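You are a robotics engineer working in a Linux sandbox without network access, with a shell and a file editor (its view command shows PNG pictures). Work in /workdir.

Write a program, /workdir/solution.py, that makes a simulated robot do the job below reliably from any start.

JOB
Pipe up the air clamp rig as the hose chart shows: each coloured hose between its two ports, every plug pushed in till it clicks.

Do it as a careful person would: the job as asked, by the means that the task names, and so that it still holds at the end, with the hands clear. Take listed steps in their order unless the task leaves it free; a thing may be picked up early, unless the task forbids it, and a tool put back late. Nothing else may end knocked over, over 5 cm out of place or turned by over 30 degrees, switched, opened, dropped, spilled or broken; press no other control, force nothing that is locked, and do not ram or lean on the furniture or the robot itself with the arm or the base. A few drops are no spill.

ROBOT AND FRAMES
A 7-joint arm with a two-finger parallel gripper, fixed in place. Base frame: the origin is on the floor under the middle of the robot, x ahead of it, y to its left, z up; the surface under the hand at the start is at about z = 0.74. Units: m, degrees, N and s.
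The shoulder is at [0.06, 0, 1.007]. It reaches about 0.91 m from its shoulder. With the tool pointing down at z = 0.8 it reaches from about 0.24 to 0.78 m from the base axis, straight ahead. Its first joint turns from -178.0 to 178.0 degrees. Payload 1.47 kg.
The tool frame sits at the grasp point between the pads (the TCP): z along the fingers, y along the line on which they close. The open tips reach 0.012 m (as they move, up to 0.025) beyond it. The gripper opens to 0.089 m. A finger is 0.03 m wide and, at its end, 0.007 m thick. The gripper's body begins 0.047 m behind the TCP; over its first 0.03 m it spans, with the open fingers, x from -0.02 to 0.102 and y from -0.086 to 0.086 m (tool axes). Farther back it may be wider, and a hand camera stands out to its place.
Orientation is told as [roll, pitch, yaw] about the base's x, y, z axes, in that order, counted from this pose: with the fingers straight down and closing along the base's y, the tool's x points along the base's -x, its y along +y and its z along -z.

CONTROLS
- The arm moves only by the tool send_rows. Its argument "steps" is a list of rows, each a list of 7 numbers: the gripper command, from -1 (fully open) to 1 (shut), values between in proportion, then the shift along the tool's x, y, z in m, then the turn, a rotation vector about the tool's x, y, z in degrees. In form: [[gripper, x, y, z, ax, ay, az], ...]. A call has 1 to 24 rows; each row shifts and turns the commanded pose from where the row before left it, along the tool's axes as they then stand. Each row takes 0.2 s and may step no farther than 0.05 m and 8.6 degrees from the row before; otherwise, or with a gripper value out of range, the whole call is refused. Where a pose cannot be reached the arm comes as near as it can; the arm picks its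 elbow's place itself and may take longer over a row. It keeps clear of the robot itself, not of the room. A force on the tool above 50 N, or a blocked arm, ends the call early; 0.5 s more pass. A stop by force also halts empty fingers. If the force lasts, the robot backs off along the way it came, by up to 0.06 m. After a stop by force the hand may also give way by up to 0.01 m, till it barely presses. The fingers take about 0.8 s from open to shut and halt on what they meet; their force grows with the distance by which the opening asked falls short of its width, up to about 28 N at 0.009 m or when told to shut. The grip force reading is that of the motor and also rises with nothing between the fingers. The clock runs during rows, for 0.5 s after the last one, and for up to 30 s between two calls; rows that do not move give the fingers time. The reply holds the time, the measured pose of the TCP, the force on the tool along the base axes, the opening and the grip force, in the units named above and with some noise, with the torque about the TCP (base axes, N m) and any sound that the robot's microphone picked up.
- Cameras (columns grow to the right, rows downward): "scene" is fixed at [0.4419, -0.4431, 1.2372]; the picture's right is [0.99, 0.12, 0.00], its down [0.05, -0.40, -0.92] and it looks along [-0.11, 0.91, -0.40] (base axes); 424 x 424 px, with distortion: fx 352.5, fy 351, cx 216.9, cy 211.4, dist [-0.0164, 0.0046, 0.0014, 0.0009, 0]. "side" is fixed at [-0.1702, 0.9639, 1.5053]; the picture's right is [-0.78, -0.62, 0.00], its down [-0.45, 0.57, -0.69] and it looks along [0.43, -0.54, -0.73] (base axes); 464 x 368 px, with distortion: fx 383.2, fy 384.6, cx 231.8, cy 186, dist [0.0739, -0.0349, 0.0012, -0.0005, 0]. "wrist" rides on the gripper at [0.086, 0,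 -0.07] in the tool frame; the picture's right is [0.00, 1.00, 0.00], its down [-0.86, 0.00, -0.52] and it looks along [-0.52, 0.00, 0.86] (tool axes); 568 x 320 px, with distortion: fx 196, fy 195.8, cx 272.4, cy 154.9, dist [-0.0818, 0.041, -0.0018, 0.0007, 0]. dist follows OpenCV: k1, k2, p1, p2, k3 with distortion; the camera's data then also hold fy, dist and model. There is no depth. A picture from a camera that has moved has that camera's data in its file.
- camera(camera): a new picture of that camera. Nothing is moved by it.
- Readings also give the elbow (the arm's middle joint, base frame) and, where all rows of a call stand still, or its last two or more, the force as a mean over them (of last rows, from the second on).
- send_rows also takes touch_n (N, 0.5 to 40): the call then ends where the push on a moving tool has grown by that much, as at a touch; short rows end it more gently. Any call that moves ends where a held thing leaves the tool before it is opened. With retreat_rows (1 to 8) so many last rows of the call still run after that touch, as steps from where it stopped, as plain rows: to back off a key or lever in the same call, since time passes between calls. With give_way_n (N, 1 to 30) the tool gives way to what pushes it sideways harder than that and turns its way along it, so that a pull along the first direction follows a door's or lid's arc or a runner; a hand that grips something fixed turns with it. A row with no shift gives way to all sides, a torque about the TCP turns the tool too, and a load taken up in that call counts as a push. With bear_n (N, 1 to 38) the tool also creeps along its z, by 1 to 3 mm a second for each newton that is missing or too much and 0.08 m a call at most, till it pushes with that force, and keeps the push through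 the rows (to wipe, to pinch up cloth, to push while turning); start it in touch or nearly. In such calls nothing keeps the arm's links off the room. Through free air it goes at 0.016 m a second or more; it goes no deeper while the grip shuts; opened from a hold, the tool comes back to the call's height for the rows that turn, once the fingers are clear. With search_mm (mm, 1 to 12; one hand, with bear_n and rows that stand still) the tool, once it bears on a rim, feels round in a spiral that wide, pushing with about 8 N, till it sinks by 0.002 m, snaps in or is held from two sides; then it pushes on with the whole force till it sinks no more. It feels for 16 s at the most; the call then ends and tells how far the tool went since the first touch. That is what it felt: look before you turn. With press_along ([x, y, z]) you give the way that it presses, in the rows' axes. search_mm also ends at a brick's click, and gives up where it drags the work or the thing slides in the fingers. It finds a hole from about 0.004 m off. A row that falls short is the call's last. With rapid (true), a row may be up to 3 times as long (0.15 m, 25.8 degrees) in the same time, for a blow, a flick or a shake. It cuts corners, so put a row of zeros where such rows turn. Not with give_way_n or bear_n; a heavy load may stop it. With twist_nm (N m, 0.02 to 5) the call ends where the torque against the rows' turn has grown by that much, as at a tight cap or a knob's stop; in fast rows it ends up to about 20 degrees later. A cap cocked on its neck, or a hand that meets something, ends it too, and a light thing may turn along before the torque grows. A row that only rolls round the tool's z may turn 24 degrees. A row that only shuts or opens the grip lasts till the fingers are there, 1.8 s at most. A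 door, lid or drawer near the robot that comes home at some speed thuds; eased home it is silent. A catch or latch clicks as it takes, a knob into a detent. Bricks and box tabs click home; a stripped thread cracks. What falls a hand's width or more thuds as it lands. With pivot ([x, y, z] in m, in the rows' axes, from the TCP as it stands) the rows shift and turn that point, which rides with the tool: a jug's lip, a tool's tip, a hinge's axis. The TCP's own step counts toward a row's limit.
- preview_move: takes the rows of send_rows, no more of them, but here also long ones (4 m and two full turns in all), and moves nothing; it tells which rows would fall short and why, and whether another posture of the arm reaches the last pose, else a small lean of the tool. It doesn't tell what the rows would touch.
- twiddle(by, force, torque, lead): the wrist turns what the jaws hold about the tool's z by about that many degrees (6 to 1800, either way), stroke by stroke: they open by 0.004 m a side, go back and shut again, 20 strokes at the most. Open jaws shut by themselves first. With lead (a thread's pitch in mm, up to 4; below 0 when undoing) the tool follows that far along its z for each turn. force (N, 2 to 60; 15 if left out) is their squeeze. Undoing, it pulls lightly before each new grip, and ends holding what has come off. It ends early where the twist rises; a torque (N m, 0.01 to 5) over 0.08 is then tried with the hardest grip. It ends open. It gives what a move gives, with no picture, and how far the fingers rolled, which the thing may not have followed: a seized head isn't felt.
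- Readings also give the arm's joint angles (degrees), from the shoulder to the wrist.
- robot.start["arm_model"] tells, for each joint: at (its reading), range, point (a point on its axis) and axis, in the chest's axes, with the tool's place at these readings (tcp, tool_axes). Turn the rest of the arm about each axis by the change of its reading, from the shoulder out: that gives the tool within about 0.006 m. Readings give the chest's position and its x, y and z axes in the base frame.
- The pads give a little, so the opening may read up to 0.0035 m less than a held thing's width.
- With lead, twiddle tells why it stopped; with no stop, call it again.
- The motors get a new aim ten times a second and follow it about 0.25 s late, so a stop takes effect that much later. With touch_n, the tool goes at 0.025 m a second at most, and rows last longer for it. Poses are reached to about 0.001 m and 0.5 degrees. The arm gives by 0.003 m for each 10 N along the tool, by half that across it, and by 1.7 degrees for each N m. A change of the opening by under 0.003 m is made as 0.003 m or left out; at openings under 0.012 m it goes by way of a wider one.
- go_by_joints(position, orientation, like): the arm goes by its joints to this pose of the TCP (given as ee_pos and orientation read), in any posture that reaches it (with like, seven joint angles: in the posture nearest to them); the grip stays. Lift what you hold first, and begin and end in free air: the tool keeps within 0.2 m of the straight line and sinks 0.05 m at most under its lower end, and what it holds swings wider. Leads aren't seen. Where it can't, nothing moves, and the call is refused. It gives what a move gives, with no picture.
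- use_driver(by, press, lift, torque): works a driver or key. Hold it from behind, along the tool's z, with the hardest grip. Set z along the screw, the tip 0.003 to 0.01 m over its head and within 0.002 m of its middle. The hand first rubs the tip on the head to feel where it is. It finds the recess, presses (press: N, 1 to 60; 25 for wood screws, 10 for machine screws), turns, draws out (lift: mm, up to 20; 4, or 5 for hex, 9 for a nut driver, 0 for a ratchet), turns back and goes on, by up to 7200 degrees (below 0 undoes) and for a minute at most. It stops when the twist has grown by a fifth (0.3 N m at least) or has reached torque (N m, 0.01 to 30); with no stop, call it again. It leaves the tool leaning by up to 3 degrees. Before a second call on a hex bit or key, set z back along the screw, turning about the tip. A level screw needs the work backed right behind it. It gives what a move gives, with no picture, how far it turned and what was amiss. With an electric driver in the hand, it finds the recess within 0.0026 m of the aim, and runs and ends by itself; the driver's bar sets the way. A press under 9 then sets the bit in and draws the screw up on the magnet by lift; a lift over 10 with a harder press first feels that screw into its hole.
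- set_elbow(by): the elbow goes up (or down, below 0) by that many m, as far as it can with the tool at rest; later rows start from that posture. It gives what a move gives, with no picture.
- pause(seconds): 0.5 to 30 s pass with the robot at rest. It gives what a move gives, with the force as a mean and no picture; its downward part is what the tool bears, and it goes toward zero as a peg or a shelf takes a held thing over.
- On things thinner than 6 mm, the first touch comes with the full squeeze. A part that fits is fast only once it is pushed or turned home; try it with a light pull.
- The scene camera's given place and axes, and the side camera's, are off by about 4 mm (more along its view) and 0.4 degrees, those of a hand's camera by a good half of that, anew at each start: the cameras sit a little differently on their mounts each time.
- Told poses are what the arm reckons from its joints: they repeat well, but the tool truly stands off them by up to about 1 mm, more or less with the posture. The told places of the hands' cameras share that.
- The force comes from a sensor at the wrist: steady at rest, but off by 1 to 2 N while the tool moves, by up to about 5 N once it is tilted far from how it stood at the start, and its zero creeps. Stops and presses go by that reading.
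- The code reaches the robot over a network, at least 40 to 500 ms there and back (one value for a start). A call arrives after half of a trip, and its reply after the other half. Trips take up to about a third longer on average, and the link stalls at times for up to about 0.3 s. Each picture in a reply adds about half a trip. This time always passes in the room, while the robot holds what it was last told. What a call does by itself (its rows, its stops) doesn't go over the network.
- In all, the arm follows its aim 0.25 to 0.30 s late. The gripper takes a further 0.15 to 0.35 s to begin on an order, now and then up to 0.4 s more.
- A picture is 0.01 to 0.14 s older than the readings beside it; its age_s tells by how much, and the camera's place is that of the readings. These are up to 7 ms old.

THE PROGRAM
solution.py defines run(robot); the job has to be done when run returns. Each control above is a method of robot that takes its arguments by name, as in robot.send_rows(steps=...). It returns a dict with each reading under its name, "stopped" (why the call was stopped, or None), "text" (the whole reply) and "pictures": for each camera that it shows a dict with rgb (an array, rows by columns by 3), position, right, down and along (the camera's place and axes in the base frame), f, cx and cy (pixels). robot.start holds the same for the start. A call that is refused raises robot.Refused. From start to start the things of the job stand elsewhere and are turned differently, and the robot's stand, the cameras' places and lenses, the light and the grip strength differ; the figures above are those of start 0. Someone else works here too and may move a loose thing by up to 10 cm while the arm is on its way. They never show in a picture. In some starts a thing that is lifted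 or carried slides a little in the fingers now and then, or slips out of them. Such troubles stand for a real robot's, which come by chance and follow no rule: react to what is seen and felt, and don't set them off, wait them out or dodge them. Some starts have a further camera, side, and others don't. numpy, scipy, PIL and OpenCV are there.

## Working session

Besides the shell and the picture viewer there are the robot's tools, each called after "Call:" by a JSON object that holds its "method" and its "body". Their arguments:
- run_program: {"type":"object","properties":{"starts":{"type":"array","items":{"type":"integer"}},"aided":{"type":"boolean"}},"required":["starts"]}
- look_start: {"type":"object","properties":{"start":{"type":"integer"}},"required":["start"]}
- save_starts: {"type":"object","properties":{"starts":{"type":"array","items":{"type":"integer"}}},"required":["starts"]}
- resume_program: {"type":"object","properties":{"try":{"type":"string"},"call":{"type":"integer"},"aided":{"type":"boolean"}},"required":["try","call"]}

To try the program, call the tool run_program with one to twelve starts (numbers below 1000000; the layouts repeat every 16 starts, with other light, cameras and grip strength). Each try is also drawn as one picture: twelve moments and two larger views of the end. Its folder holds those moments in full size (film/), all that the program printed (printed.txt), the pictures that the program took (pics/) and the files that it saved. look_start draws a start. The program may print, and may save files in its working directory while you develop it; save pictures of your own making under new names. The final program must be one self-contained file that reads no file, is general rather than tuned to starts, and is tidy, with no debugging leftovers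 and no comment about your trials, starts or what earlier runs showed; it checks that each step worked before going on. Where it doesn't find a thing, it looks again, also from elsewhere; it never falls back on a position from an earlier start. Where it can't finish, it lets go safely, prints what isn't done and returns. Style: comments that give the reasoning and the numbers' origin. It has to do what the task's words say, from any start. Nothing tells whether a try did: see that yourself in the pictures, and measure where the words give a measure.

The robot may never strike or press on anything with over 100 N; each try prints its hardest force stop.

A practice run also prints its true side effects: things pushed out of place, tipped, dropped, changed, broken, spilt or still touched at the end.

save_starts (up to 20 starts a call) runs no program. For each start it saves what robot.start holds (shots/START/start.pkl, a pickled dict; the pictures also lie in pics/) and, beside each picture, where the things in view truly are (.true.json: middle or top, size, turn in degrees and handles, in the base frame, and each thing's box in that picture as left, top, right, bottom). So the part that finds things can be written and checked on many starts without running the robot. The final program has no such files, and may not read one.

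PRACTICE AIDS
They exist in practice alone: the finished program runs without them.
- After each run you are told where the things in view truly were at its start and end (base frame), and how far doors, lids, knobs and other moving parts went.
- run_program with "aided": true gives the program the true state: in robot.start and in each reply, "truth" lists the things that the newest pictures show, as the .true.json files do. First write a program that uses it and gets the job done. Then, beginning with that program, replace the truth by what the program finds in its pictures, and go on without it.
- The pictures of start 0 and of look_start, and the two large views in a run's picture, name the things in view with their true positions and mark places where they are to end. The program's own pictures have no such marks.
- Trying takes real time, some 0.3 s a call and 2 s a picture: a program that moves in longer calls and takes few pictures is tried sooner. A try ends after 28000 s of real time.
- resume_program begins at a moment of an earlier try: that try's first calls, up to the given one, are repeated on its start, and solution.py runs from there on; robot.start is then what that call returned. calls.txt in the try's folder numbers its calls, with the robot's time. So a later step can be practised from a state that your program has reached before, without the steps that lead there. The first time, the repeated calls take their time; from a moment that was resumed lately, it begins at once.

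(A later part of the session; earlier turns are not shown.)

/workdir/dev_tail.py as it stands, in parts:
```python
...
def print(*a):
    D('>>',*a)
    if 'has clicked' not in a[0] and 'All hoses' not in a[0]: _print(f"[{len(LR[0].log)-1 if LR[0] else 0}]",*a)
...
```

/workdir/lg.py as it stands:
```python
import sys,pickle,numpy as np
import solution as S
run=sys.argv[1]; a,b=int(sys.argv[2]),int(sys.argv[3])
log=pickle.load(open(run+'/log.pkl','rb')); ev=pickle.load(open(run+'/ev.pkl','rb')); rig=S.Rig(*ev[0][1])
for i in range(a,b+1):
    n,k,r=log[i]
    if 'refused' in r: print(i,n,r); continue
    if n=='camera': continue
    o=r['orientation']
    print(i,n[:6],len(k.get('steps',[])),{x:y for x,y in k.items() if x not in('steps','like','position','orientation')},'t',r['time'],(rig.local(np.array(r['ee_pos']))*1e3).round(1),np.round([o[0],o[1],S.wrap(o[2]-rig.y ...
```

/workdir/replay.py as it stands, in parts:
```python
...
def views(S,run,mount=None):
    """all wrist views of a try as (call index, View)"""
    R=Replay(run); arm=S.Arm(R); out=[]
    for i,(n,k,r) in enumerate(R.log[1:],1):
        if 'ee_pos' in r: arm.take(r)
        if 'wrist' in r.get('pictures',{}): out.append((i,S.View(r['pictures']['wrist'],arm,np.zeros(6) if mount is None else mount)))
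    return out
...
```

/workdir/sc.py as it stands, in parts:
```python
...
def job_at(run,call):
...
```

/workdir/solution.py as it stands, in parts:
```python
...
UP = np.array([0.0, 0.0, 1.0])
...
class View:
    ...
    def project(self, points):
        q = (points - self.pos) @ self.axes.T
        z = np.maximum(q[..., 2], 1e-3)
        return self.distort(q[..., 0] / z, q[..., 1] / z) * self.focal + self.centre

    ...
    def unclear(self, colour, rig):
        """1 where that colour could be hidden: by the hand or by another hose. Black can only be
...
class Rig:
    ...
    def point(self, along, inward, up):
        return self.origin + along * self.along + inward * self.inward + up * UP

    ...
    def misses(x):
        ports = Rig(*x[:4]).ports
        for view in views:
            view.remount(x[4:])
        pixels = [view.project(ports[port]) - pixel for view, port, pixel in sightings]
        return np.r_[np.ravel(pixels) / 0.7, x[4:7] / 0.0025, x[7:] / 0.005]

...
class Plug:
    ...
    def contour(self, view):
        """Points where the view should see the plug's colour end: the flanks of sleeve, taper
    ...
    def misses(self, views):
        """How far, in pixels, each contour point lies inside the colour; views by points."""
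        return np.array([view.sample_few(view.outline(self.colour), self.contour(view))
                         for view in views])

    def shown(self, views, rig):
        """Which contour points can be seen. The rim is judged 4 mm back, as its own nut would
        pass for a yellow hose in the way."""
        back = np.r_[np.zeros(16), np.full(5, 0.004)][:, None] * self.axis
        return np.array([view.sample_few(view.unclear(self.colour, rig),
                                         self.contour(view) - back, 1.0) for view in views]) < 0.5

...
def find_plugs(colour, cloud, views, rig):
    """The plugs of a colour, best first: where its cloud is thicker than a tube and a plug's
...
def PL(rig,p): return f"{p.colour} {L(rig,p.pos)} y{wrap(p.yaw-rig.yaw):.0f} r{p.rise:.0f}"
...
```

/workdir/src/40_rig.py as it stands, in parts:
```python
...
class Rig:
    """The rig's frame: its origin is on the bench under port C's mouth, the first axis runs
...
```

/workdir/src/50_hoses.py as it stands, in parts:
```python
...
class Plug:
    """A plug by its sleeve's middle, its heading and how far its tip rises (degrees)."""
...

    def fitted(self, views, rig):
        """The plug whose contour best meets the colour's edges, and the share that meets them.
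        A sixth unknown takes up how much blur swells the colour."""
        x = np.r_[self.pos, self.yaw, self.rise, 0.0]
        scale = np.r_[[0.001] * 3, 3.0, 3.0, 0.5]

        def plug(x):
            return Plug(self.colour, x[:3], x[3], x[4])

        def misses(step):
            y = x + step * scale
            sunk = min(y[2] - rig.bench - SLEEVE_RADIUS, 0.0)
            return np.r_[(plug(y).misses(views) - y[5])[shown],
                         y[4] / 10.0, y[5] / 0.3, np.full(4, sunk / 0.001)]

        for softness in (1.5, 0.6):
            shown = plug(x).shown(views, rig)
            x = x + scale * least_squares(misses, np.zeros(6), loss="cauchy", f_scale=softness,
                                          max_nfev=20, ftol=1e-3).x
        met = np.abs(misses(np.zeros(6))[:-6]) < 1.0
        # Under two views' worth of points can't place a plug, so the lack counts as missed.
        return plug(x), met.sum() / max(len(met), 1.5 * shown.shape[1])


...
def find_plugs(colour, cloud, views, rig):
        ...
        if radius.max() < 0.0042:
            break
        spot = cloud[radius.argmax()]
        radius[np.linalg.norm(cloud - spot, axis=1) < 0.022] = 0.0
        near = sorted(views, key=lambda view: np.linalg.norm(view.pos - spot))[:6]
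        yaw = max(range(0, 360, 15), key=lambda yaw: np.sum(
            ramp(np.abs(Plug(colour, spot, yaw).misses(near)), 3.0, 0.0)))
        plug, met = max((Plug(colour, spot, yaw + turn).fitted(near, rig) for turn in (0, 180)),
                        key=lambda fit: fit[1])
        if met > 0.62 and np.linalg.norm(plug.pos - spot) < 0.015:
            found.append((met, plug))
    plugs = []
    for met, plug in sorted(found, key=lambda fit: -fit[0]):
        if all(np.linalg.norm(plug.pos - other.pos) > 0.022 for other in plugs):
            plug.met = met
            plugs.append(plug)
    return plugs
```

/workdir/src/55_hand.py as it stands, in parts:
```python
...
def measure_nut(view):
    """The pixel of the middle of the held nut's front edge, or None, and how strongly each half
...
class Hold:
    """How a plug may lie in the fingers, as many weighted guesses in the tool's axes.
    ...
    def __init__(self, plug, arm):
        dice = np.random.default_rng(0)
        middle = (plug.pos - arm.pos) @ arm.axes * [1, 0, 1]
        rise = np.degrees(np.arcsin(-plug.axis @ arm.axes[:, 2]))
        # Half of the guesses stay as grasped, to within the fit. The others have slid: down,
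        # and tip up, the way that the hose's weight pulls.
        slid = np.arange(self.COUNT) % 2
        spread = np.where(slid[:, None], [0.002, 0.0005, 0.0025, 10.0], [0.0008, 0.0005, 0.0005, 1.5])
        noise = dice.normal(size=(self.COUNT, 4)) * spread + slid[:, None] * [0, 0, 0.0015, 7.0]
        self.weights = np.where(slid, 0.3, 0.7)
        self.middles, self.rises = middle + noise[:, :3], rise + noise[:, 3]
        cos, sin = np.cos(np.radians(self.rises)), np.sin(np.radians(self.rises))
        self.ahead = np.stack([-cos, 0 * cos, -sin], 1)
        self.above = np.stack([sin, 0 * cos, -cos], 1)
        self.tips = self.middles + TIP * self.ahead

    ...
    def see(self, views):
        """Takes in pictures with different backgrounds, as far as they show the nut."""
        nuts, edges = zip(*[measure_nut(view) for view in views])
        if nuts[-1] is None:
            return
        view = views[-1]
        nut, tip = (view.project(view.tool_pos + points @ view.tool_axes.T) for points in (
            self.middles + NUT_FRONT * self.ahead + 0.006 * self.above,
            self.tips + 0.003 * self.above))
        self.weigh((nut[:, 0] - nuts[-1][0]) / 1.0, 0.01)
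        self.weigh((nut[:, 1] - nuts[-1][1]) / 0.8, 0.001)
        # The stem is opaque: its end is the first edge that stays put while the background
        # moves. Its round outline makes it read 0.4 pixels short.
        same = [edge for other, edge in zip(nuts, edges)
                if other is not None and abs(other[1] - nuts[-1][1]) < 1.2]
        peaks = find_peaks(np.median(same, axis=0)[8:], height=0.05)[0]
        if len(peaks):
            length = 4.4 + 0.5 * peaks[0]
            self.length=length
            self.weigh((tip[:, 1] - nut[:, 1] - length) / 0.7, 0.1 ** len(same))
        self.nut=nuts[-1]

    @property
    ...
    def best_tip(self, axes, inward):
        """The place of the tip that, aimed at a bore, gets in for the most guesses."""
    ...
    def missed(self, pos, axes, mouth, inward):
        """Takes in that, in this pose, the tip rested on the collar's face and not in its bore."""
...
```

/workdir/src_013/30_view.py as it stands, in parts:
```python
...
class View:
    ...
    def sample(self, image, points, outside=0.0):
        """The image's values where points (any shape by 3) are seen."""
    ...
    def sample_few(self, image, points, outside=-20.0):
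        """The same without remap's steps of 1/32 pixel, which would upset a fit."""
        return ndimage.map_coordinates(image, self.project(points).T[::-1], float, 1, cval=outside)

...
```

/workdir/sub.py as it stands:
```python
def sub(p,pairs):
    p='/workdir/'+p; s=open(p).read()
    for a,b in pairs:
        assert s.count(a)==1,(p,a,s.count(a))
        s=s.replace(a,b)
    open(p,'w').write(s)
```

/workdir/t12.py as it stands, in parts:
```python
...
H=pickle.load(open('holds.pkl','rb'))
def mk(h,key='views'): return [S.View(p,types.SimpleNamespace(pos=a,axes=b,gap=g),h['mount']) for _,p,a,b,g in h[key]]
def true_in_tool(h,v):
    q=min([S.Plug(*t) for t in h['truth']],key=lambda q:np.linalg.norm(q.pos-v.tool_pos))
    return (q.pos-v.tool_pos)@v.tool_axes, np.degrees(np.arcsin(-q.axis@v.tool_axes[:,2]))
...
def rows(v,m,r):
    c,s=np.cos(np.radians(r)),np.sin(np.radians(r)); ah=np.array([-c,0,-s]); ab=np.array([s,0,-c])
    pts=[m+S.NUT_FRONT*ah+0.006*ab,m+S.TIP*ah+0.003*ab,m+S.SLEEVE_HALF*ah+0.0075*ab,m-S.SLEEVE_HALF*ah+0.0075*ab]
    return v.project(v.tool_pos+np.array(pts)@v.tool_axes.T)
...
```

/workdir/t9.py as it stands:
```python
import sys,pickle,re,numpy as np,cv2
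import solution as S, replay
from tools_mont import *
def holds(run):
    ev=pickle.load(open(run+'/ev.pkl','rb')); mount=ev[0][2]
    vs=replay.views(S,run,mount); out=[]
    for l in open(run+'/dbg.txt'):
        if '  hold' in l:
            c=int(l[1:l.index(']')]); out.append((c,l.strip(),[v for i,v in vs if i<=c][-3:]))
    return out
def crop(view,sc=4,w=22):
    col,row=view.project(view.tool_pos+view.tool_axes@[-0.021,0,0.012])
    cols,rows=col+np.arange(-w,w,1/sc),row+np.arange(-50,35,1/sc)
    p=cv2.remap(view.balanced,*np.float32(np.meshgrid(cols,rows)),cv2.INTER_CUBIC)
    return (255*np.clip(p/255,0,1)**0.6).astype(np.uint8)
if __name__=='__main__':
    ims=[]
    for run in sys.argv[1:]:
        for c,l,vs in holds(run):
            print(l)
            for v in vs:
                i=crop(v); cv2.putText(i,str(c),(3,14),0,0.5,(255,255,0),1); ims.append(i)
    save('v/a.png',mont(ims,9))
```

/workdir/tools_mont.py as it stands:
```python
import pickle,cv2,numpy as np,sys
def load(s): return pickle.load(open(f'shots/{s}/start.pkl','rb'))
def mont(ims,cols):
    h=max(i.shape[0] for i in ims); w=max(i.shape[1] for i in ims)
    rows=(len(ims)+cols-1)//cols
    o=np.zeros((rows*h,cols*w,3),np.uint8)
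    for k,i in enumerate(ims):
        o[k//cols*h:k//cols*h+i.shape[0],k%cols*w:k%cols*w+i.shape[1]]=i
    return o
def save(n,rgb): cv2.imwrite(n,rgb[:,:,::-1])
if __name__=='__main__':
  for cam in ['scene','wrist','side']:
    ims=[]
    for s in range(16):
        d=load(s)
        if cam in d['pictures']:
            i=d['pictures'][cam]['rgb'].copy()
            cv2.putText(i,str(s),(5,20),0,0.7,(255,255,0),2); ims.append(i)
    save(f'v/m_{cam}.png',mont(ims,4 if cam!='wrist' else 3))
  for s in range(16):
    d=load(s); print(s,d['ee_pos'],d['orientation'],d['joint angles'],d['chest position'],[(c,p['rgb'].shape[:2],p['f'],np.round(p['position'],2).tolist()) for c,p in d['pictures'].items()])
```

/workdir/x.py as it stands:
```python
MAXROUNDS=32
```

View /workdir/v/a.png

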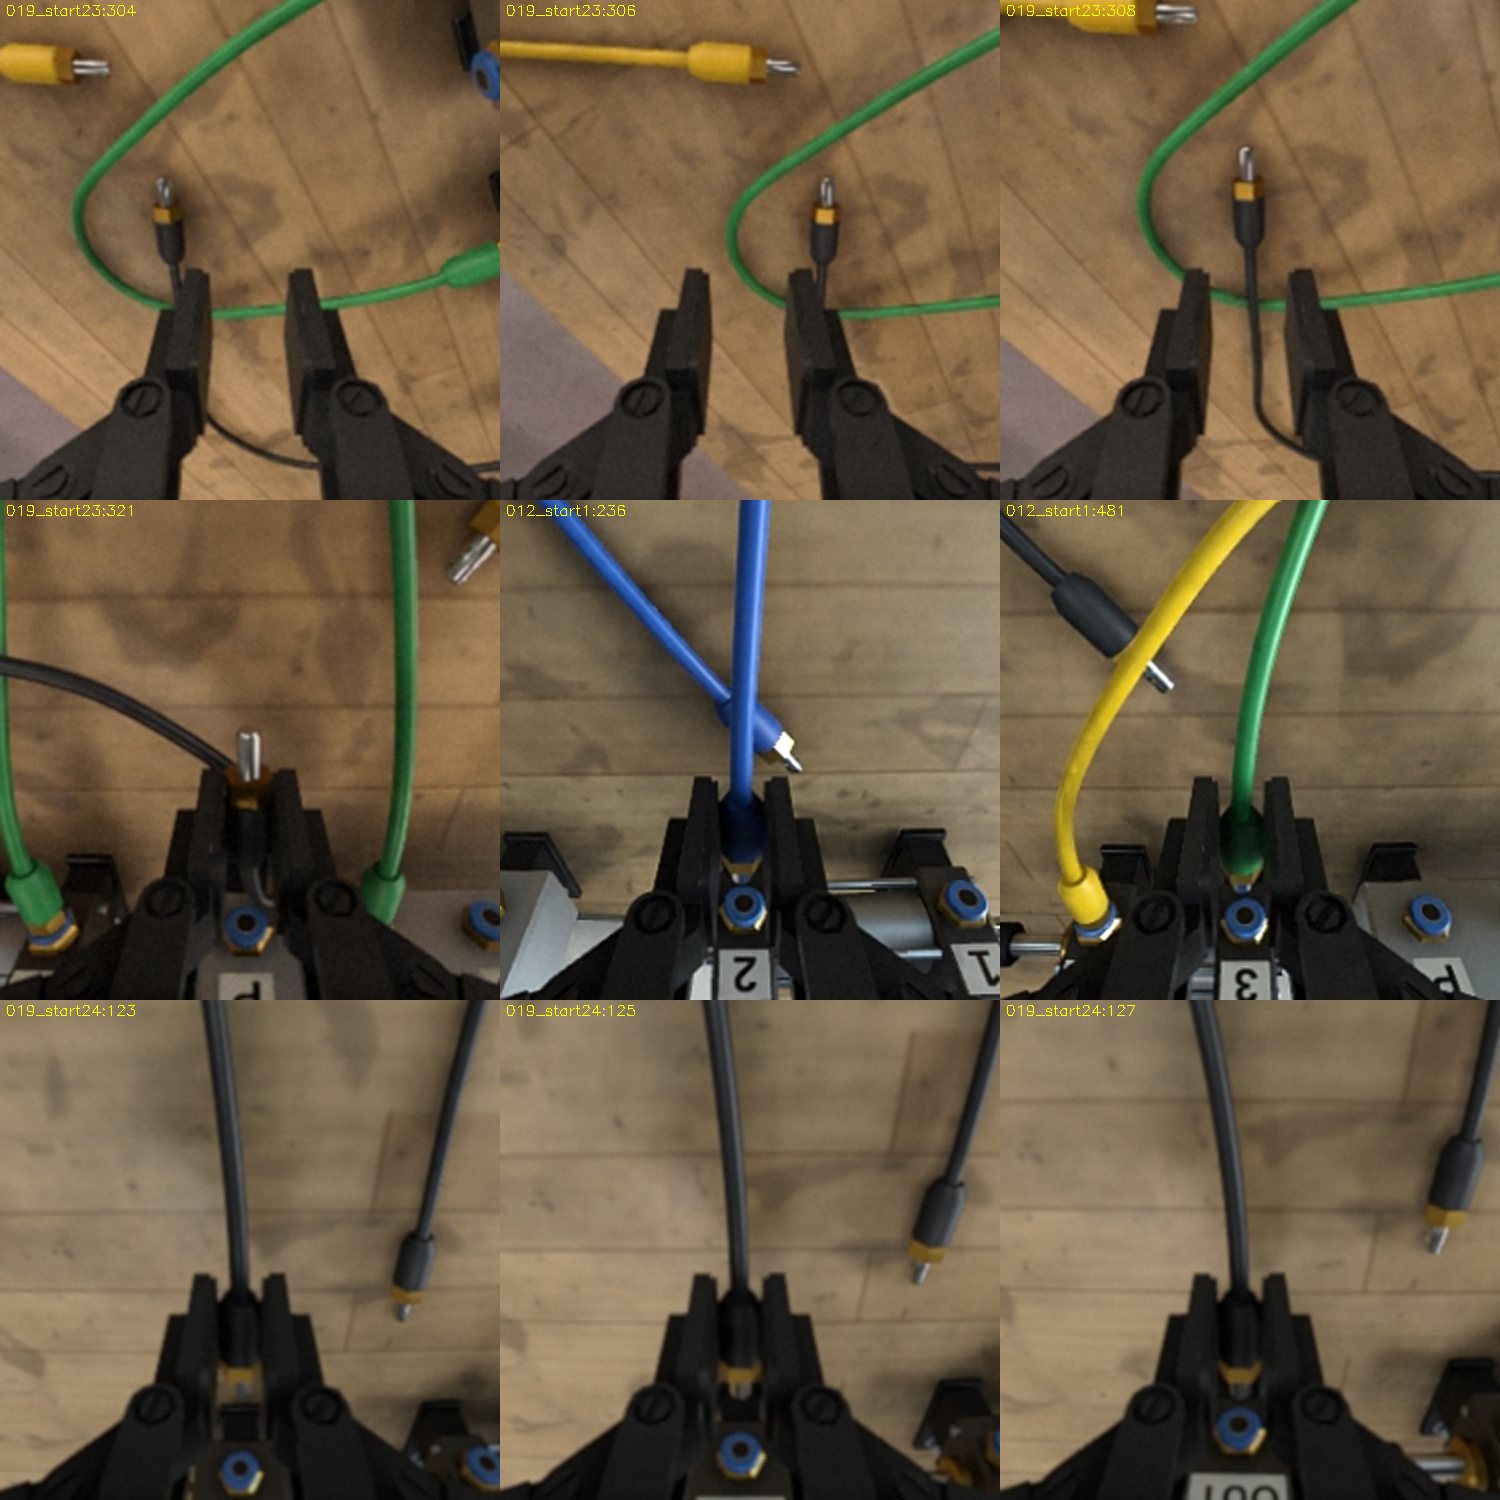

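```bash
cd /workdir && cat t11.py; echo ------; cat t16.py; echo -----; cat t13.py | head -40; cat sub.py mkres.py
```

```text
import sys,pickle,re,numpy as np,cv2,glob
import solution as S, replay
from tools_mont import *
def truth_at(log,c):
    for n,k,r in reversed(log[:c+1]):
        if 'truth' in r:
            t=r['truth']; t=t['things'] if isinstance(t,dict) else t; out=[]
            for x in t:
                if x['name'].endswith('hose plug'):
                    p=S.Plug(x['name'].split()[0],x['centre'],x['yaw']+90,x['tilt']-90); out.append((p.colour,p.pos-0.0075*p.axis,p.yaw,p.rise))
            return out
    return []
def collect(run):
    ev=pickle.load(open(run+'/ev.pkl','rb')); mount=ev[0][2]; rig=S.Rig(*ev[0][1])
    R=replay.Replay(run); arm=S.Arm(R); vs=[]; poses={}
    for i,(n,k,r) in enumerate(R.log[1:],1):
        if 'ee_pos' in r: arm.take(r); poses[i]=(arm.pos,arm.axes)
        if 'wrist' in r.get('pictures',{}): vs.append((i,r['pictures']['wrist'],arm.pos,arm.axes,arm.gap))
    out=[]
    for l in open(run+'/dbg.txt'):
        if not l.startswith('['): continue
        c=int(l[1:l.index(']')])
        if '  close' in l:
            m=re.search(r'close (\w+) \[(.*?)\] y(\S+) r(\S+)',l); close=(m[1],rig.point(*(np.array(eval(m[2]))/1e3)),rig.yaw+float(m[3]),float(m[4])); cc=c; cv=[v for v in vs if v[0]<=c][-3:]
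        if '  taken' in l: tk=c
        if '  hold' in l:
            out.append(dict(run=run[5:],call=c,close=close,closeviews=cv,taken=poses[tk],views=[v for v in vs if v[0]<=c][-3:],mount=mount,rig=ev[0][1],truth=truth_at(R.log,c),truth0=truth_at(R.log,cc)))
    return out
if __name__=='__main__':
    try: H=pickle.load(open('holds.pkl','rb'))
    except Exception: H=[]
    done={h['run'] for h in H}
    for run in sys.argv[1:]:
        if run[5:] not in done: H+=collect(run)
    pickle.dump(H,open('holds.pkl','wb')); print(len(H))
------
from t12 import *
import collections
R=collections.defaultdict(list)
for i,h in enumerate(H):
    vs=mk(h,'closeviews'); rig=S.Rig(*h['rig'])
    p,met=S.Plug(*h['close']).fitted(vs,rig)
    pos,axes=h['taken']; vs=mk(h); v=vs[-1]; m,r=true_in_tool(h,v)
    hold=S.Hold(p,types.SimpleNamespace(pos=pos,axes=axes)); hold.see(vs)
    tip=hold.best_tip(v.tool_axes,rig.inward); tt=m+S.TIP*np.array([-np.cos(np.radians(r)),0,-np.sin(np.radians(r))])
    e=np.r_[(tip-tt)*1e3,hold.rise-r,hold.weights[1::2].sum()]; R[h['run']].append(e)
for c,r in R.items(): print(c,len(r),'mean',np.mean(r,0).round(2),'sd',np.std(r,0).round(2),'max',np.abs(r-np.mean(r,0)).max(0).round(1))
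-----
from t12 import *
ims=[]
for i in [int(a) for a in sys.argv[1:]]:
    h=H[i]; vs=mk(h); v=vs[-1]; m,r=true_in_tool(h,v); t=rows(v,m,r)
    nuts,edges=zip(*[S.measure_nut(x) for x in vs])
    g=np.full((340,130,3),255,np.uint8)
    r0=v.project(v.tool_pos+v.tool_axes@[-0.021,0,0.012])[1]
    y=lambda k:int((nuts[-1][1]+0.5*k-r0+50)*4)
    for e,c in zip(edges,[(255,150,150),(150,255,150),(150,150,255)]):
        if e is not None: cv2.polylines(g,[np.array([(int(x*300),y(k)) for k,x in enumerate(e)])],False,c)
    e=np.min([e for e in edges if e is not None],0); cv2.polylines(g,[np.array([(int(x*300),y(k)) for k,x in enumerate(e)])],False,(0,0,0),2)
    cv2.line(g,(0,y(2*(t[1,1]-t[0,1]))),(130,y(2*(t[1,1]-t[0,1]))),(255,0,255))
    cv2.putText(g,str(i),(3,14),0,0.5,(0,0,0),1)
    ims.append(np.hstack([crop(x,w=14) for x in vs]+[g])[120:])
save('v/a.png',mont(ims,4))
def sub(p,pairs):
    p='/workdir/'+p; s=open(p).read()
    for a,b in pairs:
        assert s.count(a)==1,(p,a,s.count(a))
        s=s.replace(a,b)
    open(p,'w').write(s)
import sys,pickle,numpy as np
run,call,rounds='runs/'+sys.argv[1],int(sys.argv[2]),sys.argv[3]
ev=pickle.load(open(run+'/ev.pkl','rb')); cal=[e for e in ev if e[0]=='calib'][-1]; e=[e for e in ev if e[0]=='survey' and e[1]<=call][-1]
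open('x.py','w').write(f"MAXROUNDS={rounds}\nPRESET={ {int(k):v for k,v in e[3].items()} }\nCAL={np.r_[cal[1],cal[2]].tolist()}\n"+'\n'.join(sys.argv[4:])+'\n')
```

```bash
cd /workdir && cp -r src src_019 && python t11.py runs/013_start* runs/019_start* && cat t12.py | head -30 && cat > t21.py <<'E'
from t12 import *
import collections
for i,h in enumerate(H):
    vs=mk(h,'closeviews'); rig=S.Rig(*h['rig'])
    p,met=S.Plug(*h['close']).fitted(vs,rig)
    pos,axes=h['taken']; vs=mk(h); v=vs[-1]; m,r=true_in_tool(h,v)
    hold=S.Hold(p,types.SimpleNamespace(pos=pos,axes=axes)); r0=hold.rises[0::2].mean(); hold.see(vs)
    tip=hold.best_tip(v.tool_axes,rig.inward); tt=m+S.TIP*np.array([-np.cos(np.radians(r)),0,-np.sin(np.radians(r))])
    e=(tip-tt)*1e3
    ns=[S.measure_nut(x)[0] is not None for x in vs]
    t=rows(v,m,r)
    if abs(e[2])>1.3 or not all(ns) or abs(r-r0)>5: print(i,h['run'],h['call'],p.colour,ns,'err',e.round(1),'rise0 %.0f est %.0f true %.0f'%(r0,hold.rise,r),'slid %.2f'%hold.weights[1::2].sum(),'len',getattr(hold,'length',None),'true %.1f'%(t[1,1]-t[0,1]))
E
python t21.py
```

```text
134
import sys,pickle,numpy as np,cv2,types
import solution as S
from tools_mont import *
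from t9 import crop
H=pickle.load(open('holds.pkl','rb'))
def mk(h,key='views'): return [S.View(p,types.SimpleNamespace(pos=a,axes=b,gap=g),h['mount']) for _,p,a,b,g in h[key]]
def true_in_tool(h,v):
    q=min([S.Plug(*t) for t in h['truth']],key=lambda q:np.linalg.norm(q.pos-v.tool_pos))
    return (q.pos-v.tool_pos)@v.tool_axes, np.degrees(np.arcsin(-q.axis@v.tool_axes[:,2]))
def prior(h):
    p=S.Plug(*h['close']); pos,axes=h['taken']; return (p.pos-pos)@axes*[1,0,1], np.degrees(np.arcsin(-p.axis@axes[:,2]))
def rows(v,m,r):
    c,s=np.cos(np.radians(r)),np.sin(np.radians(r)); ah=np.array([-c,0,-s]); ab=np.array([s,0,-c])
    pts=[m+S.NUT_FRONT*ah+0.006*ab,m+S.TIP*ah+0.003*ab,m+S.SLEEVE_HALF*ah+0.0075*ab,m-S.SLEEVE_HALF*ah+0.0075*ab]
    return v.project(v.tool_pos+np.array(pts)@v.tool_axes.T)
if __name__=='__main__':
  for i,h in enumerate(H):
    vs=mk(h); v=vs[-1]; m,r=true_in_tool(h,v); pm,pr=prior(h)
    nuts,edges=zip(*[S.measure_nut(x) for x in vs])
    if nuts[-1] is None: print(i,h['run'],h['call'],'no nut'); continue
    same=[e for o,e in zip(nuts,edges) if o is not None and abs(o[1]-nuts[-1][1])<1.2]
    prod=np.prod(np.array(same)+0.005,0)**(1/len(same)); k=prod[10:].argmax(); L=5+0.5*k
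    t,p=rows(v,m,r),rows(v,pm,pr)
    print(i,h['run'][2:],h['call'],h['close'][0][:3],'T-P',((m-pm)*1e3).round(1),'%.0f %.0f'%(r,pr),'nut-P %.1f nut-T %.1f'%(nuts[-1][1]-p[0,1],nuts[-1][1]-t[0,1]),'len %.1f T %.1f'%(L,t[1,1]-t[0,1]),'n',len(same),'q %.3f'%prod[10+k], 'qT %.3f'%prod[int(2*(t[1,1]-t[0,1]))-1:int(2*(t[1,1]-t[0,1]))+3].max())
2 011_start1 163 black [True, True, True] err [-0.4  0.1  2. ] rise0 -2 est -1 true 0 slid 0.05 len 8.4 true 8.8
12 012_start1 126 yellow [True, True, True] err [ 0.  -0.5  2.9] rise0 -1 est 0 true 3 slid 0.21 len 8.9 true 9.7
13 012_start1 181 black [True, True, True] err [-0.1 -0.4  2.2] rise0 -2 est -1 true 0 slid 0.06 len 8.4 true 8.8
14 012_start1 236 blue [True, True, True] err [ 0.1 -0.1  1.4] rise0 -11 est -10 true -10 slid 0.05 len 6.4 true 5.7
15 012_start1 280 blue [True, True, True] err [-0.3 -0.3  1.5] rise0 -1 est -0 true 0 slid 0.03 len 8.9 true 9.0
16 012_start1 331 blue [True, True, True] err [-0.7 -0.2  2. ] rise0 -1 est -1 true -0 slid 0.03 len 8.4 true 8.6
23 012_start4 68 yellow [True, True, True] err [-0.3 -0.6 -1.5] rise0 2 est 1 true -0 slid 0.03 len 8.9 true 9.0
33 013_start0 123 green [True, True, True] err [-0.7 -0.7 -1.7] rise0 0 est 1 true 0 slid 0.03 len 9.4 true 9.3
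34 013_start0 176 black [True, True, True] err [-0.2 -0.1 -2.6] rise0 -17 est -7 true -10 slid 1.00 len 6.9 true 6.2
36 013_start0 317 black [True, True, True] err [ 2.3 -0.  -3.1] rise0 -2 est -2 true 0 slid 0.02 len 7.9 true 8.9
37 013_start0 379 yellow [True, True, True] err [-0.2 -0.3 -1.6] rise0 -0 est -0 true -0 slid 0.03 len 8.9 true 9.1
40 013_start0 549 red [True, True, True] err [-1.4 -0.4 -1.4] rise0 -0 est 0 true 1 slid 0.03 len 8.9 true 9.5
64 013_start9 181 red [True, True, True] err [ 0.2 -0.2 -1.7] rise0 4 est 2 true 0 slid 0.13 len 8.4 true 8.9
65 013_start9 241 green [True, True, True] err [-0.   0.4 -1.4] rise0 1 est 1 true 0 slid 0.02 len 9.4 true 9.1
91 019_start23 73 green [True, True, True] err [-0.5 -0.4 -1.5] rise0 2 est 2 true -0 slid 0.03 len 9.9 true 9.0
95 019_start23 321 black [False, False, False] err [-5.4 -0.3 -2.3] rise0 -4 est -2 true -6 slid 6000.00 len None true 7.7
96 019_start23 527 black [True, True, True] err [-0.1 -0.6 -1.1] rise0 -3 est 6 true 4 slid 1.00 len 10.9 true 10.3
101 019_start23 855 red [True, True, True] err [-0.2 -0.1 -1.3] rise0 -0 est 1 true -0 slid 0.04 len 9.9 true 9.3
103 019_start24 127 black [True, True, True] err [ 0.3 -0.1 -4. ] rise0 -2 est 9 true -0 slid 1.00 len 11.9 true 8.9
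111 019_start24 803 blue [True, True, True] err [-0.9  0.8  1.4] rise0 1 est 2 true 3 slid 0.05 len 9.9 true 10.1
127 019_start29 309 yellow [True, True, True] err [-0.7  0.7  1.3] rise0 -2 est -0 true 1 slid 0.07 len 9.4 true 9.2
130 019_start29 477 blue [True, True, True] err [ 0.4  1.  -1.3] rise0 4 est 4 true 1 slid 0.06 len 10.9 true 9.2
```

```bash
cd /workdir && python - <<'E'
import pickle,glob,collections,re
c=collections.Counter()
for run in sorted(glob.glob('runs/01[3-9]*')):
    log=pickle.load(open(run+'/log.pkl','rb'))
    for i,(n,k,r) in enumerate(log):
        if r.get('stopped') and not k.get('touch_n'): print(run[5:],i,r['stopped'][:150],r['wrist_force'])
E
python lg.py runs/019_start24 241 249 | cut -c1-150
grep -h 'poke tip.*snap' runs/019*/dbg.txt | sed 's/.* \([^ ]*\) \([^ ]*\) \([^ ]*\) snap/\1 \2 \3/; s/([^)]*)//g' | tr '\n' '|'
```

```text
019_start19 458 stopped in row 4: the arm was blocked; the commanded pose is now the measured one [-1.8, -4.4, 0.9]
019_start21 192 stopped in row 4: the arm was blocked; the commanded pose is now the measured one [-2.2, -2.9, 0.7]
019_start23 88 stopped in row 4: the arm was blocked; the commanded pose is now the measured one [-1.7, -1.0, 0.8]
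019_start23 367 stopped in row 3: the arm was blocked; the commanded pose is now the measured one [-7.4, -6.9, 3.4]
019_start23 388 stopped in row 3: the arm was blocked; the commanded pose is now the measured one [-6.0, -6.3, 2.0]
019_start23 409 stopped in row 4: the arm was blocked; the commanded pose is now the measured one [-5.9, -6.9, 2.7]
019_start23 430 stopped in row 4: the arm was blocked; the commanded pose is now the measured one [-5.9, -7.5, 3.2]
019_start23 451 stopped in row 4: the arm was blocked; the commanded pose is now the measured one [-5.6, -6.7, 2.8]
019_start23 472 stopped in row 4: the arm was blocked; the commanded pose is now the measured one [-6.2, -7.4, 3.2]
019_start24 245 stopped in row 4: the arm was blocked; the commanded pose is now the measured one [-3.1, -3.0, 1.9]
019_start24 261 stopped in row 3: the arm was blocked; the commanded pose is now the measured one [-3.7, -3.1, 3.2]
019_start24 477 stopped in row 4: the arm was blocked; the commanded pose is now the measured one [-2.8, -2.4, 2.0]
019_start24 492 stopped in row 3: the arm was blocked; the commanded pose is now the measured one [-1.1, -1.1, 1.1]
019_start28 421 stopped in row 4: the arm was blocked; the commanded pose is now the measured one [-0.9, -3.1, 0.1]
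019_start29 195 stopped in row 4: the arm was blocked; the commanded pose is now the measured one [-3.4, -2.3, 1.1]
241 send_r 3 {} t 371.6 [ 55.6 -23.4  64.3] [15.1  3.9  0.7] F [ -0.2 -37.6   1.1] gap 0.0147 28.0 J [47, 41, -6, 85, 22, 60, 165]  
242 send_r 3 {} t 373.0 [ 55.5 -22.8  64.5] [15.1  4.2  0.7] F [ -0.1 -37.9   1.4] gap 0.0147 27.6 J [47, 42, -6, 85, 22, 61, 166]  
243 send_r 3 {} t 374.5 [ 55.5 -22.5  64.5] [15.1  4.5  0.6] F [  0.  -37.    0.3] gap 0.0147 28.2 J [47, 42, -6, 84, 22, 61, 166]  
244 send_r 3 {} t 375.9 [ 55.5 -22.1  64.5] [15.2  4.9  0.7] F [ -0.9 -37.   -0. ] gap 0.0147 27.7 J [47, 42, -6, 83, 21, 62, 166]  
245 send_r 4 {} t 378.0 [ 55.4 -21.7  64.3] [15.1  5.4  0.8] F [ -0.8 -37.   -0.4] gap 0.0147 27.4 J [47, 43, -6, 83, 21, 63, 166] stopped in row 4: t
246 send_r 3 {} t 379.4 [ 55.4 -21.9  64.1] [15.1  4.9  0.6] F [-0.3  4.2 -1.9] gap 0.0147 27.7 J [47, 42, -6, 84, 22, 62, 166]  
247 send_r 3 {} t 380.9 [ 55.3 -22.2  64. ] [15.1  4.5  0.5] F [-0.7 12.1 -4.8] gap 0.0147 28.5 J [47, 42, -6, 84, 22, 61, 166]  
248 send_r 3 {} t 382.3 [ 55.4 -22.1  64.1] [15.1  4.8  0.6] F [-0.3  4.4 -1.5] gap 0.0147 28.4 J [47, 42, -6, 84, 22, 62, 166]  
249 send_r 3 {} t 383.7 [ 55.4 -22.1  64.1] [15.1  5.   0.7] F [ 0.1 -2.6  2.9] gap 0.0147 27.6 J [47, 42, -6, 83, 22, 62, 166]  
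8.9@15 9.7@18 13.6@14|10.4@14 11.2@18 15.4@14|10.5@34 11.0@37 15.9@32|10.6@28 11.0@32 14.8@28|10.2@14 10.9@18 14.8@15|11.9@33 12.2@35 17.2@32|13.1@33 13.6@37 18.3@34|10.7@25 11.0@29 14.3@28|14.6@38 16.4@40 20.8@37|10.6@22 11.3@27 15.2@22|10.7@37 12.3@38 18.2@33|10.0@18 10.1@21 13.2@20|11.8@28 12.3@35 16.9@31|10.7@19 11.6@24 15.3@20|10.0@27 10.5@32 14.2@29|9.0@12 9.7@15 13.3@13|9.6@14 12.9@14 13.9@15|9.6@33 10.2@37 16.1@29|10.3@32 12.2@33 15.5@34|16.9@37 17.3@37 23.6@34|11.2@32 11.5@35 15.9@31|9.7@23 13.0@23 13.7@28|9.5@19 10.0@22 13.9@18|10.7@35 11.5@38 15.8@34|10.1@19 12.3@18 14.0@23|11.4@37 11.6@38 16.6@34|9.8@18 12.1@19 13.6@20|10.0@20 10.3@25 14.4@24|11.4@36 11.7@36 16.1@32|10.3@24 10.5@28 14.2@25|9.8@24 10.0@30 13.9@29|10.0@38 10.3@37 10.6@37|9.5@13 10.7@18 13.9@14|10.0@31 10.2@35 14.9@31|11.2@36 11.6@38 16.4@34|10.5@21 11.3@26 15.2@22|9.5@14 10.4@18 14.0@15|10.6@16 11.2@21 15.3@17|10.8@22 11.4@28 14.8@27|10.4@24 10.7@25 15.2@24|9.8@16 10.4@20 14.4@17|11.1@31 11.6@35 15.3@32|10.9@32 11.1@36 14.7@33|13.3@33 13.5@37 18.7@32|12.0@35 12.3@37 16.1@32|10.6@21 11.5@24 15.3@18|12.5@35 15.8@35 17.2@34|10.5@28 10.6@32 14.1@32|9.7@16 10.3@20 13.9@16|14.7@36 17.1@35 19.4@36|9.8@16 12.5@15 14.0@17|10.3@25 10.8@28 14.8@24|10.8@34 11.2@36 15.2@33|11.1@27 13.2@26 15.1@30|10.4@20 10.6@23 13.7@22|10.3@23 10.6@26 14.0@24|9.4@19 9.9@24 14.4@19|
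```

```bash
cd /workdir && python - <<'E'
from sub import sub
sub('src/50_hoses.py',[
('''    def fitted(self, views, rig):''','''    def brass(self, views):
        """How much more brass shows at the nut than as far behind the sleeve. It tells a black
        plug's front from its back, as the grey stem can pass for the tube."""
        spots = self.pos + np.outer([0.013, -0.013], self.axis)
        shares = np.mean([view.sample_few(view.shares["yellow"], spots, 0.0) for view in views], 0)
        return 0.0 if self.colour == "yellow" else shares[0] - shares[1]

    def fitted(self, views, rig):'''),
('''                        key=lambda fit: fit[1])
''','''                        key=lambda fit: fit[1] + 0.5 * fit[0].brass(near))
'''),
])
sub('src/55_hand.py',[
('''        """Takes in pictures with different backgrounds, as far as they show the nut."""
        nuts, edges = zip(*[measure_nut(view) for view in views])
        if nuts[-1] is None:
            return
        view = views[-1]
''','''        """Takes in pictures with different backgrounds; False if none shows the nut."""
        seen = [(view, *measure_nut(view)) for view in views]
        seen = [sight for sight in seen if sight[1] is not None]
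        if not seen:
            return False
        view, pixel, _ = seen[-1]
'''),
('''(nut[:, 0] - nuts[-1][0])''','''(nut[:, 0] - pixel[0])'''),
('''(nut[:, 1] - nuts[-1][1])''','''(nut[:, 1] - pixel[1])'''),
('''        same = [edge for other, edge in zip(nuts, edges)
                if other is not None and abs(other[1] - nuts[-1][1]) < 1.2]
''','''        same = [edge for _, other, edge in seen if abs(other[1] - pixel[1]) < 1.2]
'''),
('''0.1 ** len(same))
        self.nut=nuts[-1]
''','''DOUBT if len(same) > 1 else 0.1)
        self.nut=pixel
        return True
'''),
])
E
echo 'DOUBT=0.02' > x.py; ./build.sh x.py; cat > t22.py <<'E'
from t12 import *
import collections
# offline poke simulation
rng=np.random.default_rng(1)
cache=[]
for i,h in enumerate(H):
    if i in (95,) or h['run']<'013': continue
    vs=mk(h,'closeviews'); rig=S.Rig(*h['rig'])
    p,met=S.Plug(*h['close']).fitted(vs,rig); b=p.brass(vs)
    if b<0.3 and p.colour!='yellow': print('brass',i,p.colour,round(b,2))
    cache.append((i,h,p,rig))
h=H[95]; print('flipped',S.Plug(*h['close']).brass(mk(h,'closeviews')))
for S.DOUBT in (0.001,0.01,0.03,0.1):
    n=[]
    for i,h,p,rig in cache:
        pos,axes=h['taken']; vs=mk(h); v=vs[-1]; m,r=true_in_tool(h,v)
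        hold=S.Hold(p,types.SimpleNamespace(pos=pos,axes=axes)); hold.see(vs)
        tt=m+S.TIP*np.array([-np.cos(np.radians(r)),0,-np.sin(np.radians(r))]); ax=v.tool_axes
        for k in range(1,13):
            tip=hold.best_tip(ax,rig.inward); e=ax@(tt-tip); d=e@rig.inward
            if np.linalg.norm(e-d*rig.inward)<1.5e-3: break
            hold.missed(-ax@tip+(0.0012-d)*rig.inward,ax,np.zeros(3),rig.inward)
        n.append((k,i))
    print(S.DOUBT,sum(k for k,i in n),len(n),[x for x in n if x[0]>1])
E
python t22.py
```

```text
brass 32 green 0.05
brass 33 green 0.1
brass 34 black 0.0
brass 35 black 0.01
brass 36 black 0.02
brass 39 red 0.04
brass 40 red 0.0
brass 41 blue 0.0
brass 42 blue 0.0
brass 43 green 0.15
brass 44 green 0.07
brass 45 black 0.02
brass 46 black 0.02
brass 49 red 0.01
brass 50 red 0.03
brass 51 blue 0.0
brass 52 blue 0.0
brass 53 red 0.0
brass 54 red 0.02
brass 55 blue 0.0
brass 58 black 0.03
brass 59 green 0.09
brass 60 black 0.0
brass 61 blue 0.0
brass 62 blue 0.0
brass 63 blue 0.0
brass 64 red 0.05
brass 65 green 0.08
brass 66 green 0.02
brass 69 red 0.0
brass 70 black 0.03
brass 71 black 0.04
brass 72 black 0.01
brass 73 black 0.01
brass 74 green 0.21
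brass 77 green 0.1
brass 78 red 0.0
brass 79 blue 0.0
brass 80 red 0.02
brass 81 blue 0.0
brass 82 blue 0.0
brass 83 blue 0.0
brass 84 green 0.05
brass 85 green 0.06
brass 86 black 0.0
brass 87 black 0.0
brass 89 red 0.01
brass 90 red 0.0
brass 91 green 0.22
brass 92 green 0.21
brass 93 blue 0.0
brass 94 black 0.05
brass 96 black 0.05
brass 99 blue 0.0
brass 100 red 0.05
brass 101 red 0.06
brass 102 green 0.23
brass 103 black 0.0
brass 104 green 0.15
brass 105 red 0.0
brass 106 red 0.01
brass 107 black 0.02
brass 108 black 0.0
brass 110 blue 0.0
brass 111 blue 0.0
brass 113 green 0.3
brass 114 green 0.1
brass 115 black 0.02
brass 116 black 0.0
brass 118 blue 0.0
brass 120 blue 0.0
brass 121 red 0.1
brass 122 red 0.07
brass 123 black 0.0
brass 124 black 0.0
brass 125 green 0.02
brass 126 green 0.0
brass 128 red 0.01
brass 129 red 0.0
brass 130 blue 0.0
brass 131 blue 0.0
brass 132 blue 0.0
flipped -0.013517155202588005
0.001 132 101 [(3, 33), (2, 34), (3, 36), (3, 37), (2, 46), (3, 48), (7, 51), (6, 52), (2, 64), (3, 91), (5, 103), (2, 111), (2, 127), (2, 130)]
0.01 129 101 [(3, 33), (2, 34), (3, 36), (3, 37), (2, 46), (3, 48), (4, 51), (6, 52), (3, 64), (3, 91), (4, 103), (2, 111), (2, 127), (2, 130)]
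0.03 130 101 [(3, 33), (2, 34), (3, 36), (3, 37), (2, 46), (3, 48), (7, 51), (6, 52), (2, 64), (3, 91), (3, 103), (2, 111), (2, 127), (2, 130)]
0.1 133 101 [(3, 33), (2, 34), (3, 36), (2, 37), (3, 40), (2, 46), (3, 48), (7, 51), (9, 52), (2, 64), (3, 91), (2, 103), (2, 111), (2, 127), (2, 130)]
```

```bash
cd /workdir && cat > t23.py <<'E'
from t12 import *
for i in (95,103,110,124,34,82):
    h=H[i]; vs=mk(h,'closeviews'); p=S.Plug(*h['close'])
    pts=p.pos+np.arange(-0.021,0.028,0.004)[:,None]*p.axis+0.004*S.UP
    print(i,p.colour,np.round(np.mean([v.sample_few(v.shares['yellow'],pts) for v in vs],0),1))
    c=np.mean([v.sample(v.balanced,pts) for v in vs],0); print('   ',np.round((c[:,:2].min(1)-c[:,2])/(c.sum(1)+20),2), c[8].round())
for i in (51,52,103,36):
    h=H[i]; vs=mk(h,'closeviews'); rig=S.Rig(*h['rig'])
    p,met=S.Plug(*h['close']).fitted(vs,rig)
    pos,axes=h['taken']; vs=mk(h); v=vs[-1]; m,r=true_in_tool(h,v)
    hold=S.Hold(p,types.SimpleNamespace(pos=pos,axes=axes)); hold.see(vs)
    tt=m+S.TIP*np.array([-np.cos(np.radians(r)),0,-np.sin(np.radians(r))]); ax=v.tool_axes
    print(i,h['run'],h['call'],(tt*1e3).round(1),end=' : ')
    for k in range(1,13):
        tip=hold.best_tip(ax,rig.inward); e=ax@(tt-tip); d=e@rig.inward; print((tip*1e3).round(1),end=' ')
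        if np.linalg.norm(e-d*rig.inward)<1.5e-3: break
        hold.missed(-ax@tip+(0.0012-d)*rig.inward,ax,np.zeros(3),rig.inward)
    print()
E
python t23.py
```

```text
95 black [0.6 0.3 0.  0.  0.  0.  0.  0.  0.  0.  0.  0.  0. ]
    [ 0.21  0.17  0.02 -0.   -0.01 -0.01 -0.01 -0.    0.01  0.01  0.02  0.01
  0.  ] [55. 51. 51.]
103 black [0.  0.  0.  0.  0.  0.  0.  0.  0.1 0.6 0.1 0.  0. ]
    [0.02 0.01 0.01 0.01 0.01 0.01 0.01 0.01 0.14 0.2  0.13 0.04 0.04] [119.  94.  55.]
110 blue [0.  0.  0.  0.  0.  0.  0.  0.  0.  0.4 0.  0.  0. ]
    [-0.29 -0.32 -0.33 -0.35 -0.34 -0.33 -0.31 -0.3   0.02  0.18  0.11  0.02
  0.04] [166. 149. 138.]
124 black [0.  0.  0.  0.  0.  0.  0.  0.  0.  0.6 0.1 0.  0. ]
    [ 0.   -0.   -0.01 -0.01 -0.01 -0.01 -0.01 -0.01  0.09  0.21  0.13  0.02
  0.02] [65. 53. 38.]
34 black [0.  0.  0.  0.  0.  0.  0.  0.  0.  0.3 0.5 0.  0. ]
    [ 0.02  0.01 -0.   -0.    0.   -0.01 -0.   -0.    0.04  0.17  0.19  0.08
  0.01] [59. 52. 45.]
82 blue [0.  0.  0.  0.  0.  0.  0.  0.  0.  0.5 0.  0.  0. ]
    [-0.25 -0.26 -0.29 -0.29 -0.27 -0.26 -0.25 -0.25  0.02  0.2   0.1   0.02
  0.04] [144. 135. 126.]
51 013_start14 508 [-35.6   1.4  18.2] : [-35.8  -0.1  18.4] [-35.6  -0.1  17.4] [-35.9  -0.1  19.5] [-35.7  -0.1  18.2] 
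52 013_start14 562 [-36.5   1.6  18. ] : [-36.7  -0.1  18.4] [-36.6  -0.1  17.5] [-36.7  -0.1  19.5] [-36.4  -0.1  16.6] [-36.6  -0.1  18.9] [-36.6  -0.1  20.3] [-36.5  -1.1  17.9] [-36.5   1.1  18.1] 
103 019_start24 127 [-36.1   0.2  18.2] : [-35.7   0.1  14.3] [-36.1   0.1  16. ] [-36.    0.   12.8] [-36.1   0.1  18.5] 
36 013_start0 317 [-39.3   0.1  19.5] : [-37.    0.   16.4] [-38.2   0.   17.8] [-38.9   0.1  19.1] 
```

```bash
cd /workdir && python - <<'E'
from sub import sub
sub('src/50_hoses.py',[
('''        spots = self.pos + np.outer([0.013, -0.013], self.axis)
        shares = np.mean([view.sample_few(view.shares["yellow"], spots, 0.0) for view in views], 0)
        return 0.0 if self.colour == "yellow" else shares[0] - shares[1]
''','''        nut = np.arange(0.011, 0.024, 0.002)[:, None] * self.axis
        front, back = (np.mean([view.sample(view.shares["yellow"], spots + 0.004 * UP).max()
                                for view in views]) for spots in (self.pos + nut, self.pos - nut))
        return 0.0 if self.colour == "yellow" else front - back
''')])
sub('src/55_hand.py',[('DOUBT if len(same) > 1','0.02 if len(same) > 1'),
('[0.002, 0.0005, 0.0025, 10.0], [0.0008, 0.0005, 0.0005, 1.5]','[0.002, 0.0007, 0.0025, 10.0], [0.0008, 0.0007, 0.0007, 1.5]')])
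E
./build.sh; sed -i 's/for S.DOUBT in (0.001,0.01,0.03,0.1)/for S.DOUBT in (0,)/' t22.py; python t22.py; python - <<'E'
import solution as S,numpy as np
from sc import job_at
job,scene=job_at('runs/019_start23',299)
print([S.PL(job.rig,p)+' %.2f'%p.brass(sorted(scene.views,key=lambda v:np.linalg.norm(v.pos-p.pos))[:6]) for c in S.COLOURS for p in scene.loose[c]])
E
```

```text
brass 55 blue 0.19
flipped -0.64778596
0 130 101 [(3, 33), (2, 34), (3, 36), (3, 37), (3, 40), (2, 46), (3, 48), (3, 50), (5, 51), (5, 52), (2, 64), (3, 91), (3, 103), (2, 111), (2, 130)]
['blue [-93, -132, 7] y-33 r-1 0.39', 'red [-192, -68, 7] y-27 r1 0.44', 'red [-273, -26, 7] y-28 r2 0.33', 'yellow [20, -147, 6] y-33 r2 0.00', 'yellow [-57, -97, 5] y-34 r4 0.00']
```

```bash
cd /workdir && cat > t24.py <<'E'
import solution as S,numpy as np,cv2,sys
from sc import job_at
from tools_mont import *
job,scene=job_at('runs/019_start23',299); rig=job.rig
f=S.Plug.fitted
def g(s,views,rig):
    p,m=f(s,views,rig); print(S.PL(rig,s),'->',S.PL(rig,p),round(m,2),round(p.brass(views),2)); g.last=(p,views); return p,m
S.Plug.fitted=g
S.find_plugs('black',scene.clouds['black'],scene.views,rig)
p=S.Plug('black',rig.point(0.117,-0.145,0.009),rig.yaw+64,-6)
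near=sorted(scene.views,key=lambda v:np.linalg.norm(v.pos-p.pos))[:6]
p,m=p.fitted(near,rig); ims=[]; ims2=[]
for v,sh,ms in zip(near,p.shown(near,rig),p.misses(near)):
    c=v.project(p.pos); M=np.float32([[6,0,150-6*c[0]],[0,6,150-6*c[1]]])
    a=cv2.warpAffine(v.rgb,M,(300,300),flags=cv2.INTER_CUBIC); b=cv2.warpAffine(np.dstack([v.shares['black']*255,v.shares['black']*255,v.unclear('black',rig)*160]).astype(np.uint8),M,(300,300))
    for q,s,m in zip(v.project(p.contour(v)),sh,ms):
        for im in (a,b): cv2.circle(im,tuple(((q-c)*6+150).astype(int)),2,(128,128,128) if not s else (0,255,0) if abs(m)<1 else (255,0,0),-1)
    ims.append(a); ims2.append(b)
save('v/a.png',mont(ims+ims2,6))
E
python t24.py
```

```text
black [114, -145, 6] y75 r0 -> black [115, -145, 8] y71 r4 0.61 0.42
black [114, -145, 6] y-105 r0 -> black [121, -148, 9] y-119 r-9 0.62 -0.4
black [117, -145, 9] y64 r-6 -> black [115, -145, 9] y65 r-6 0.88 0.42
```

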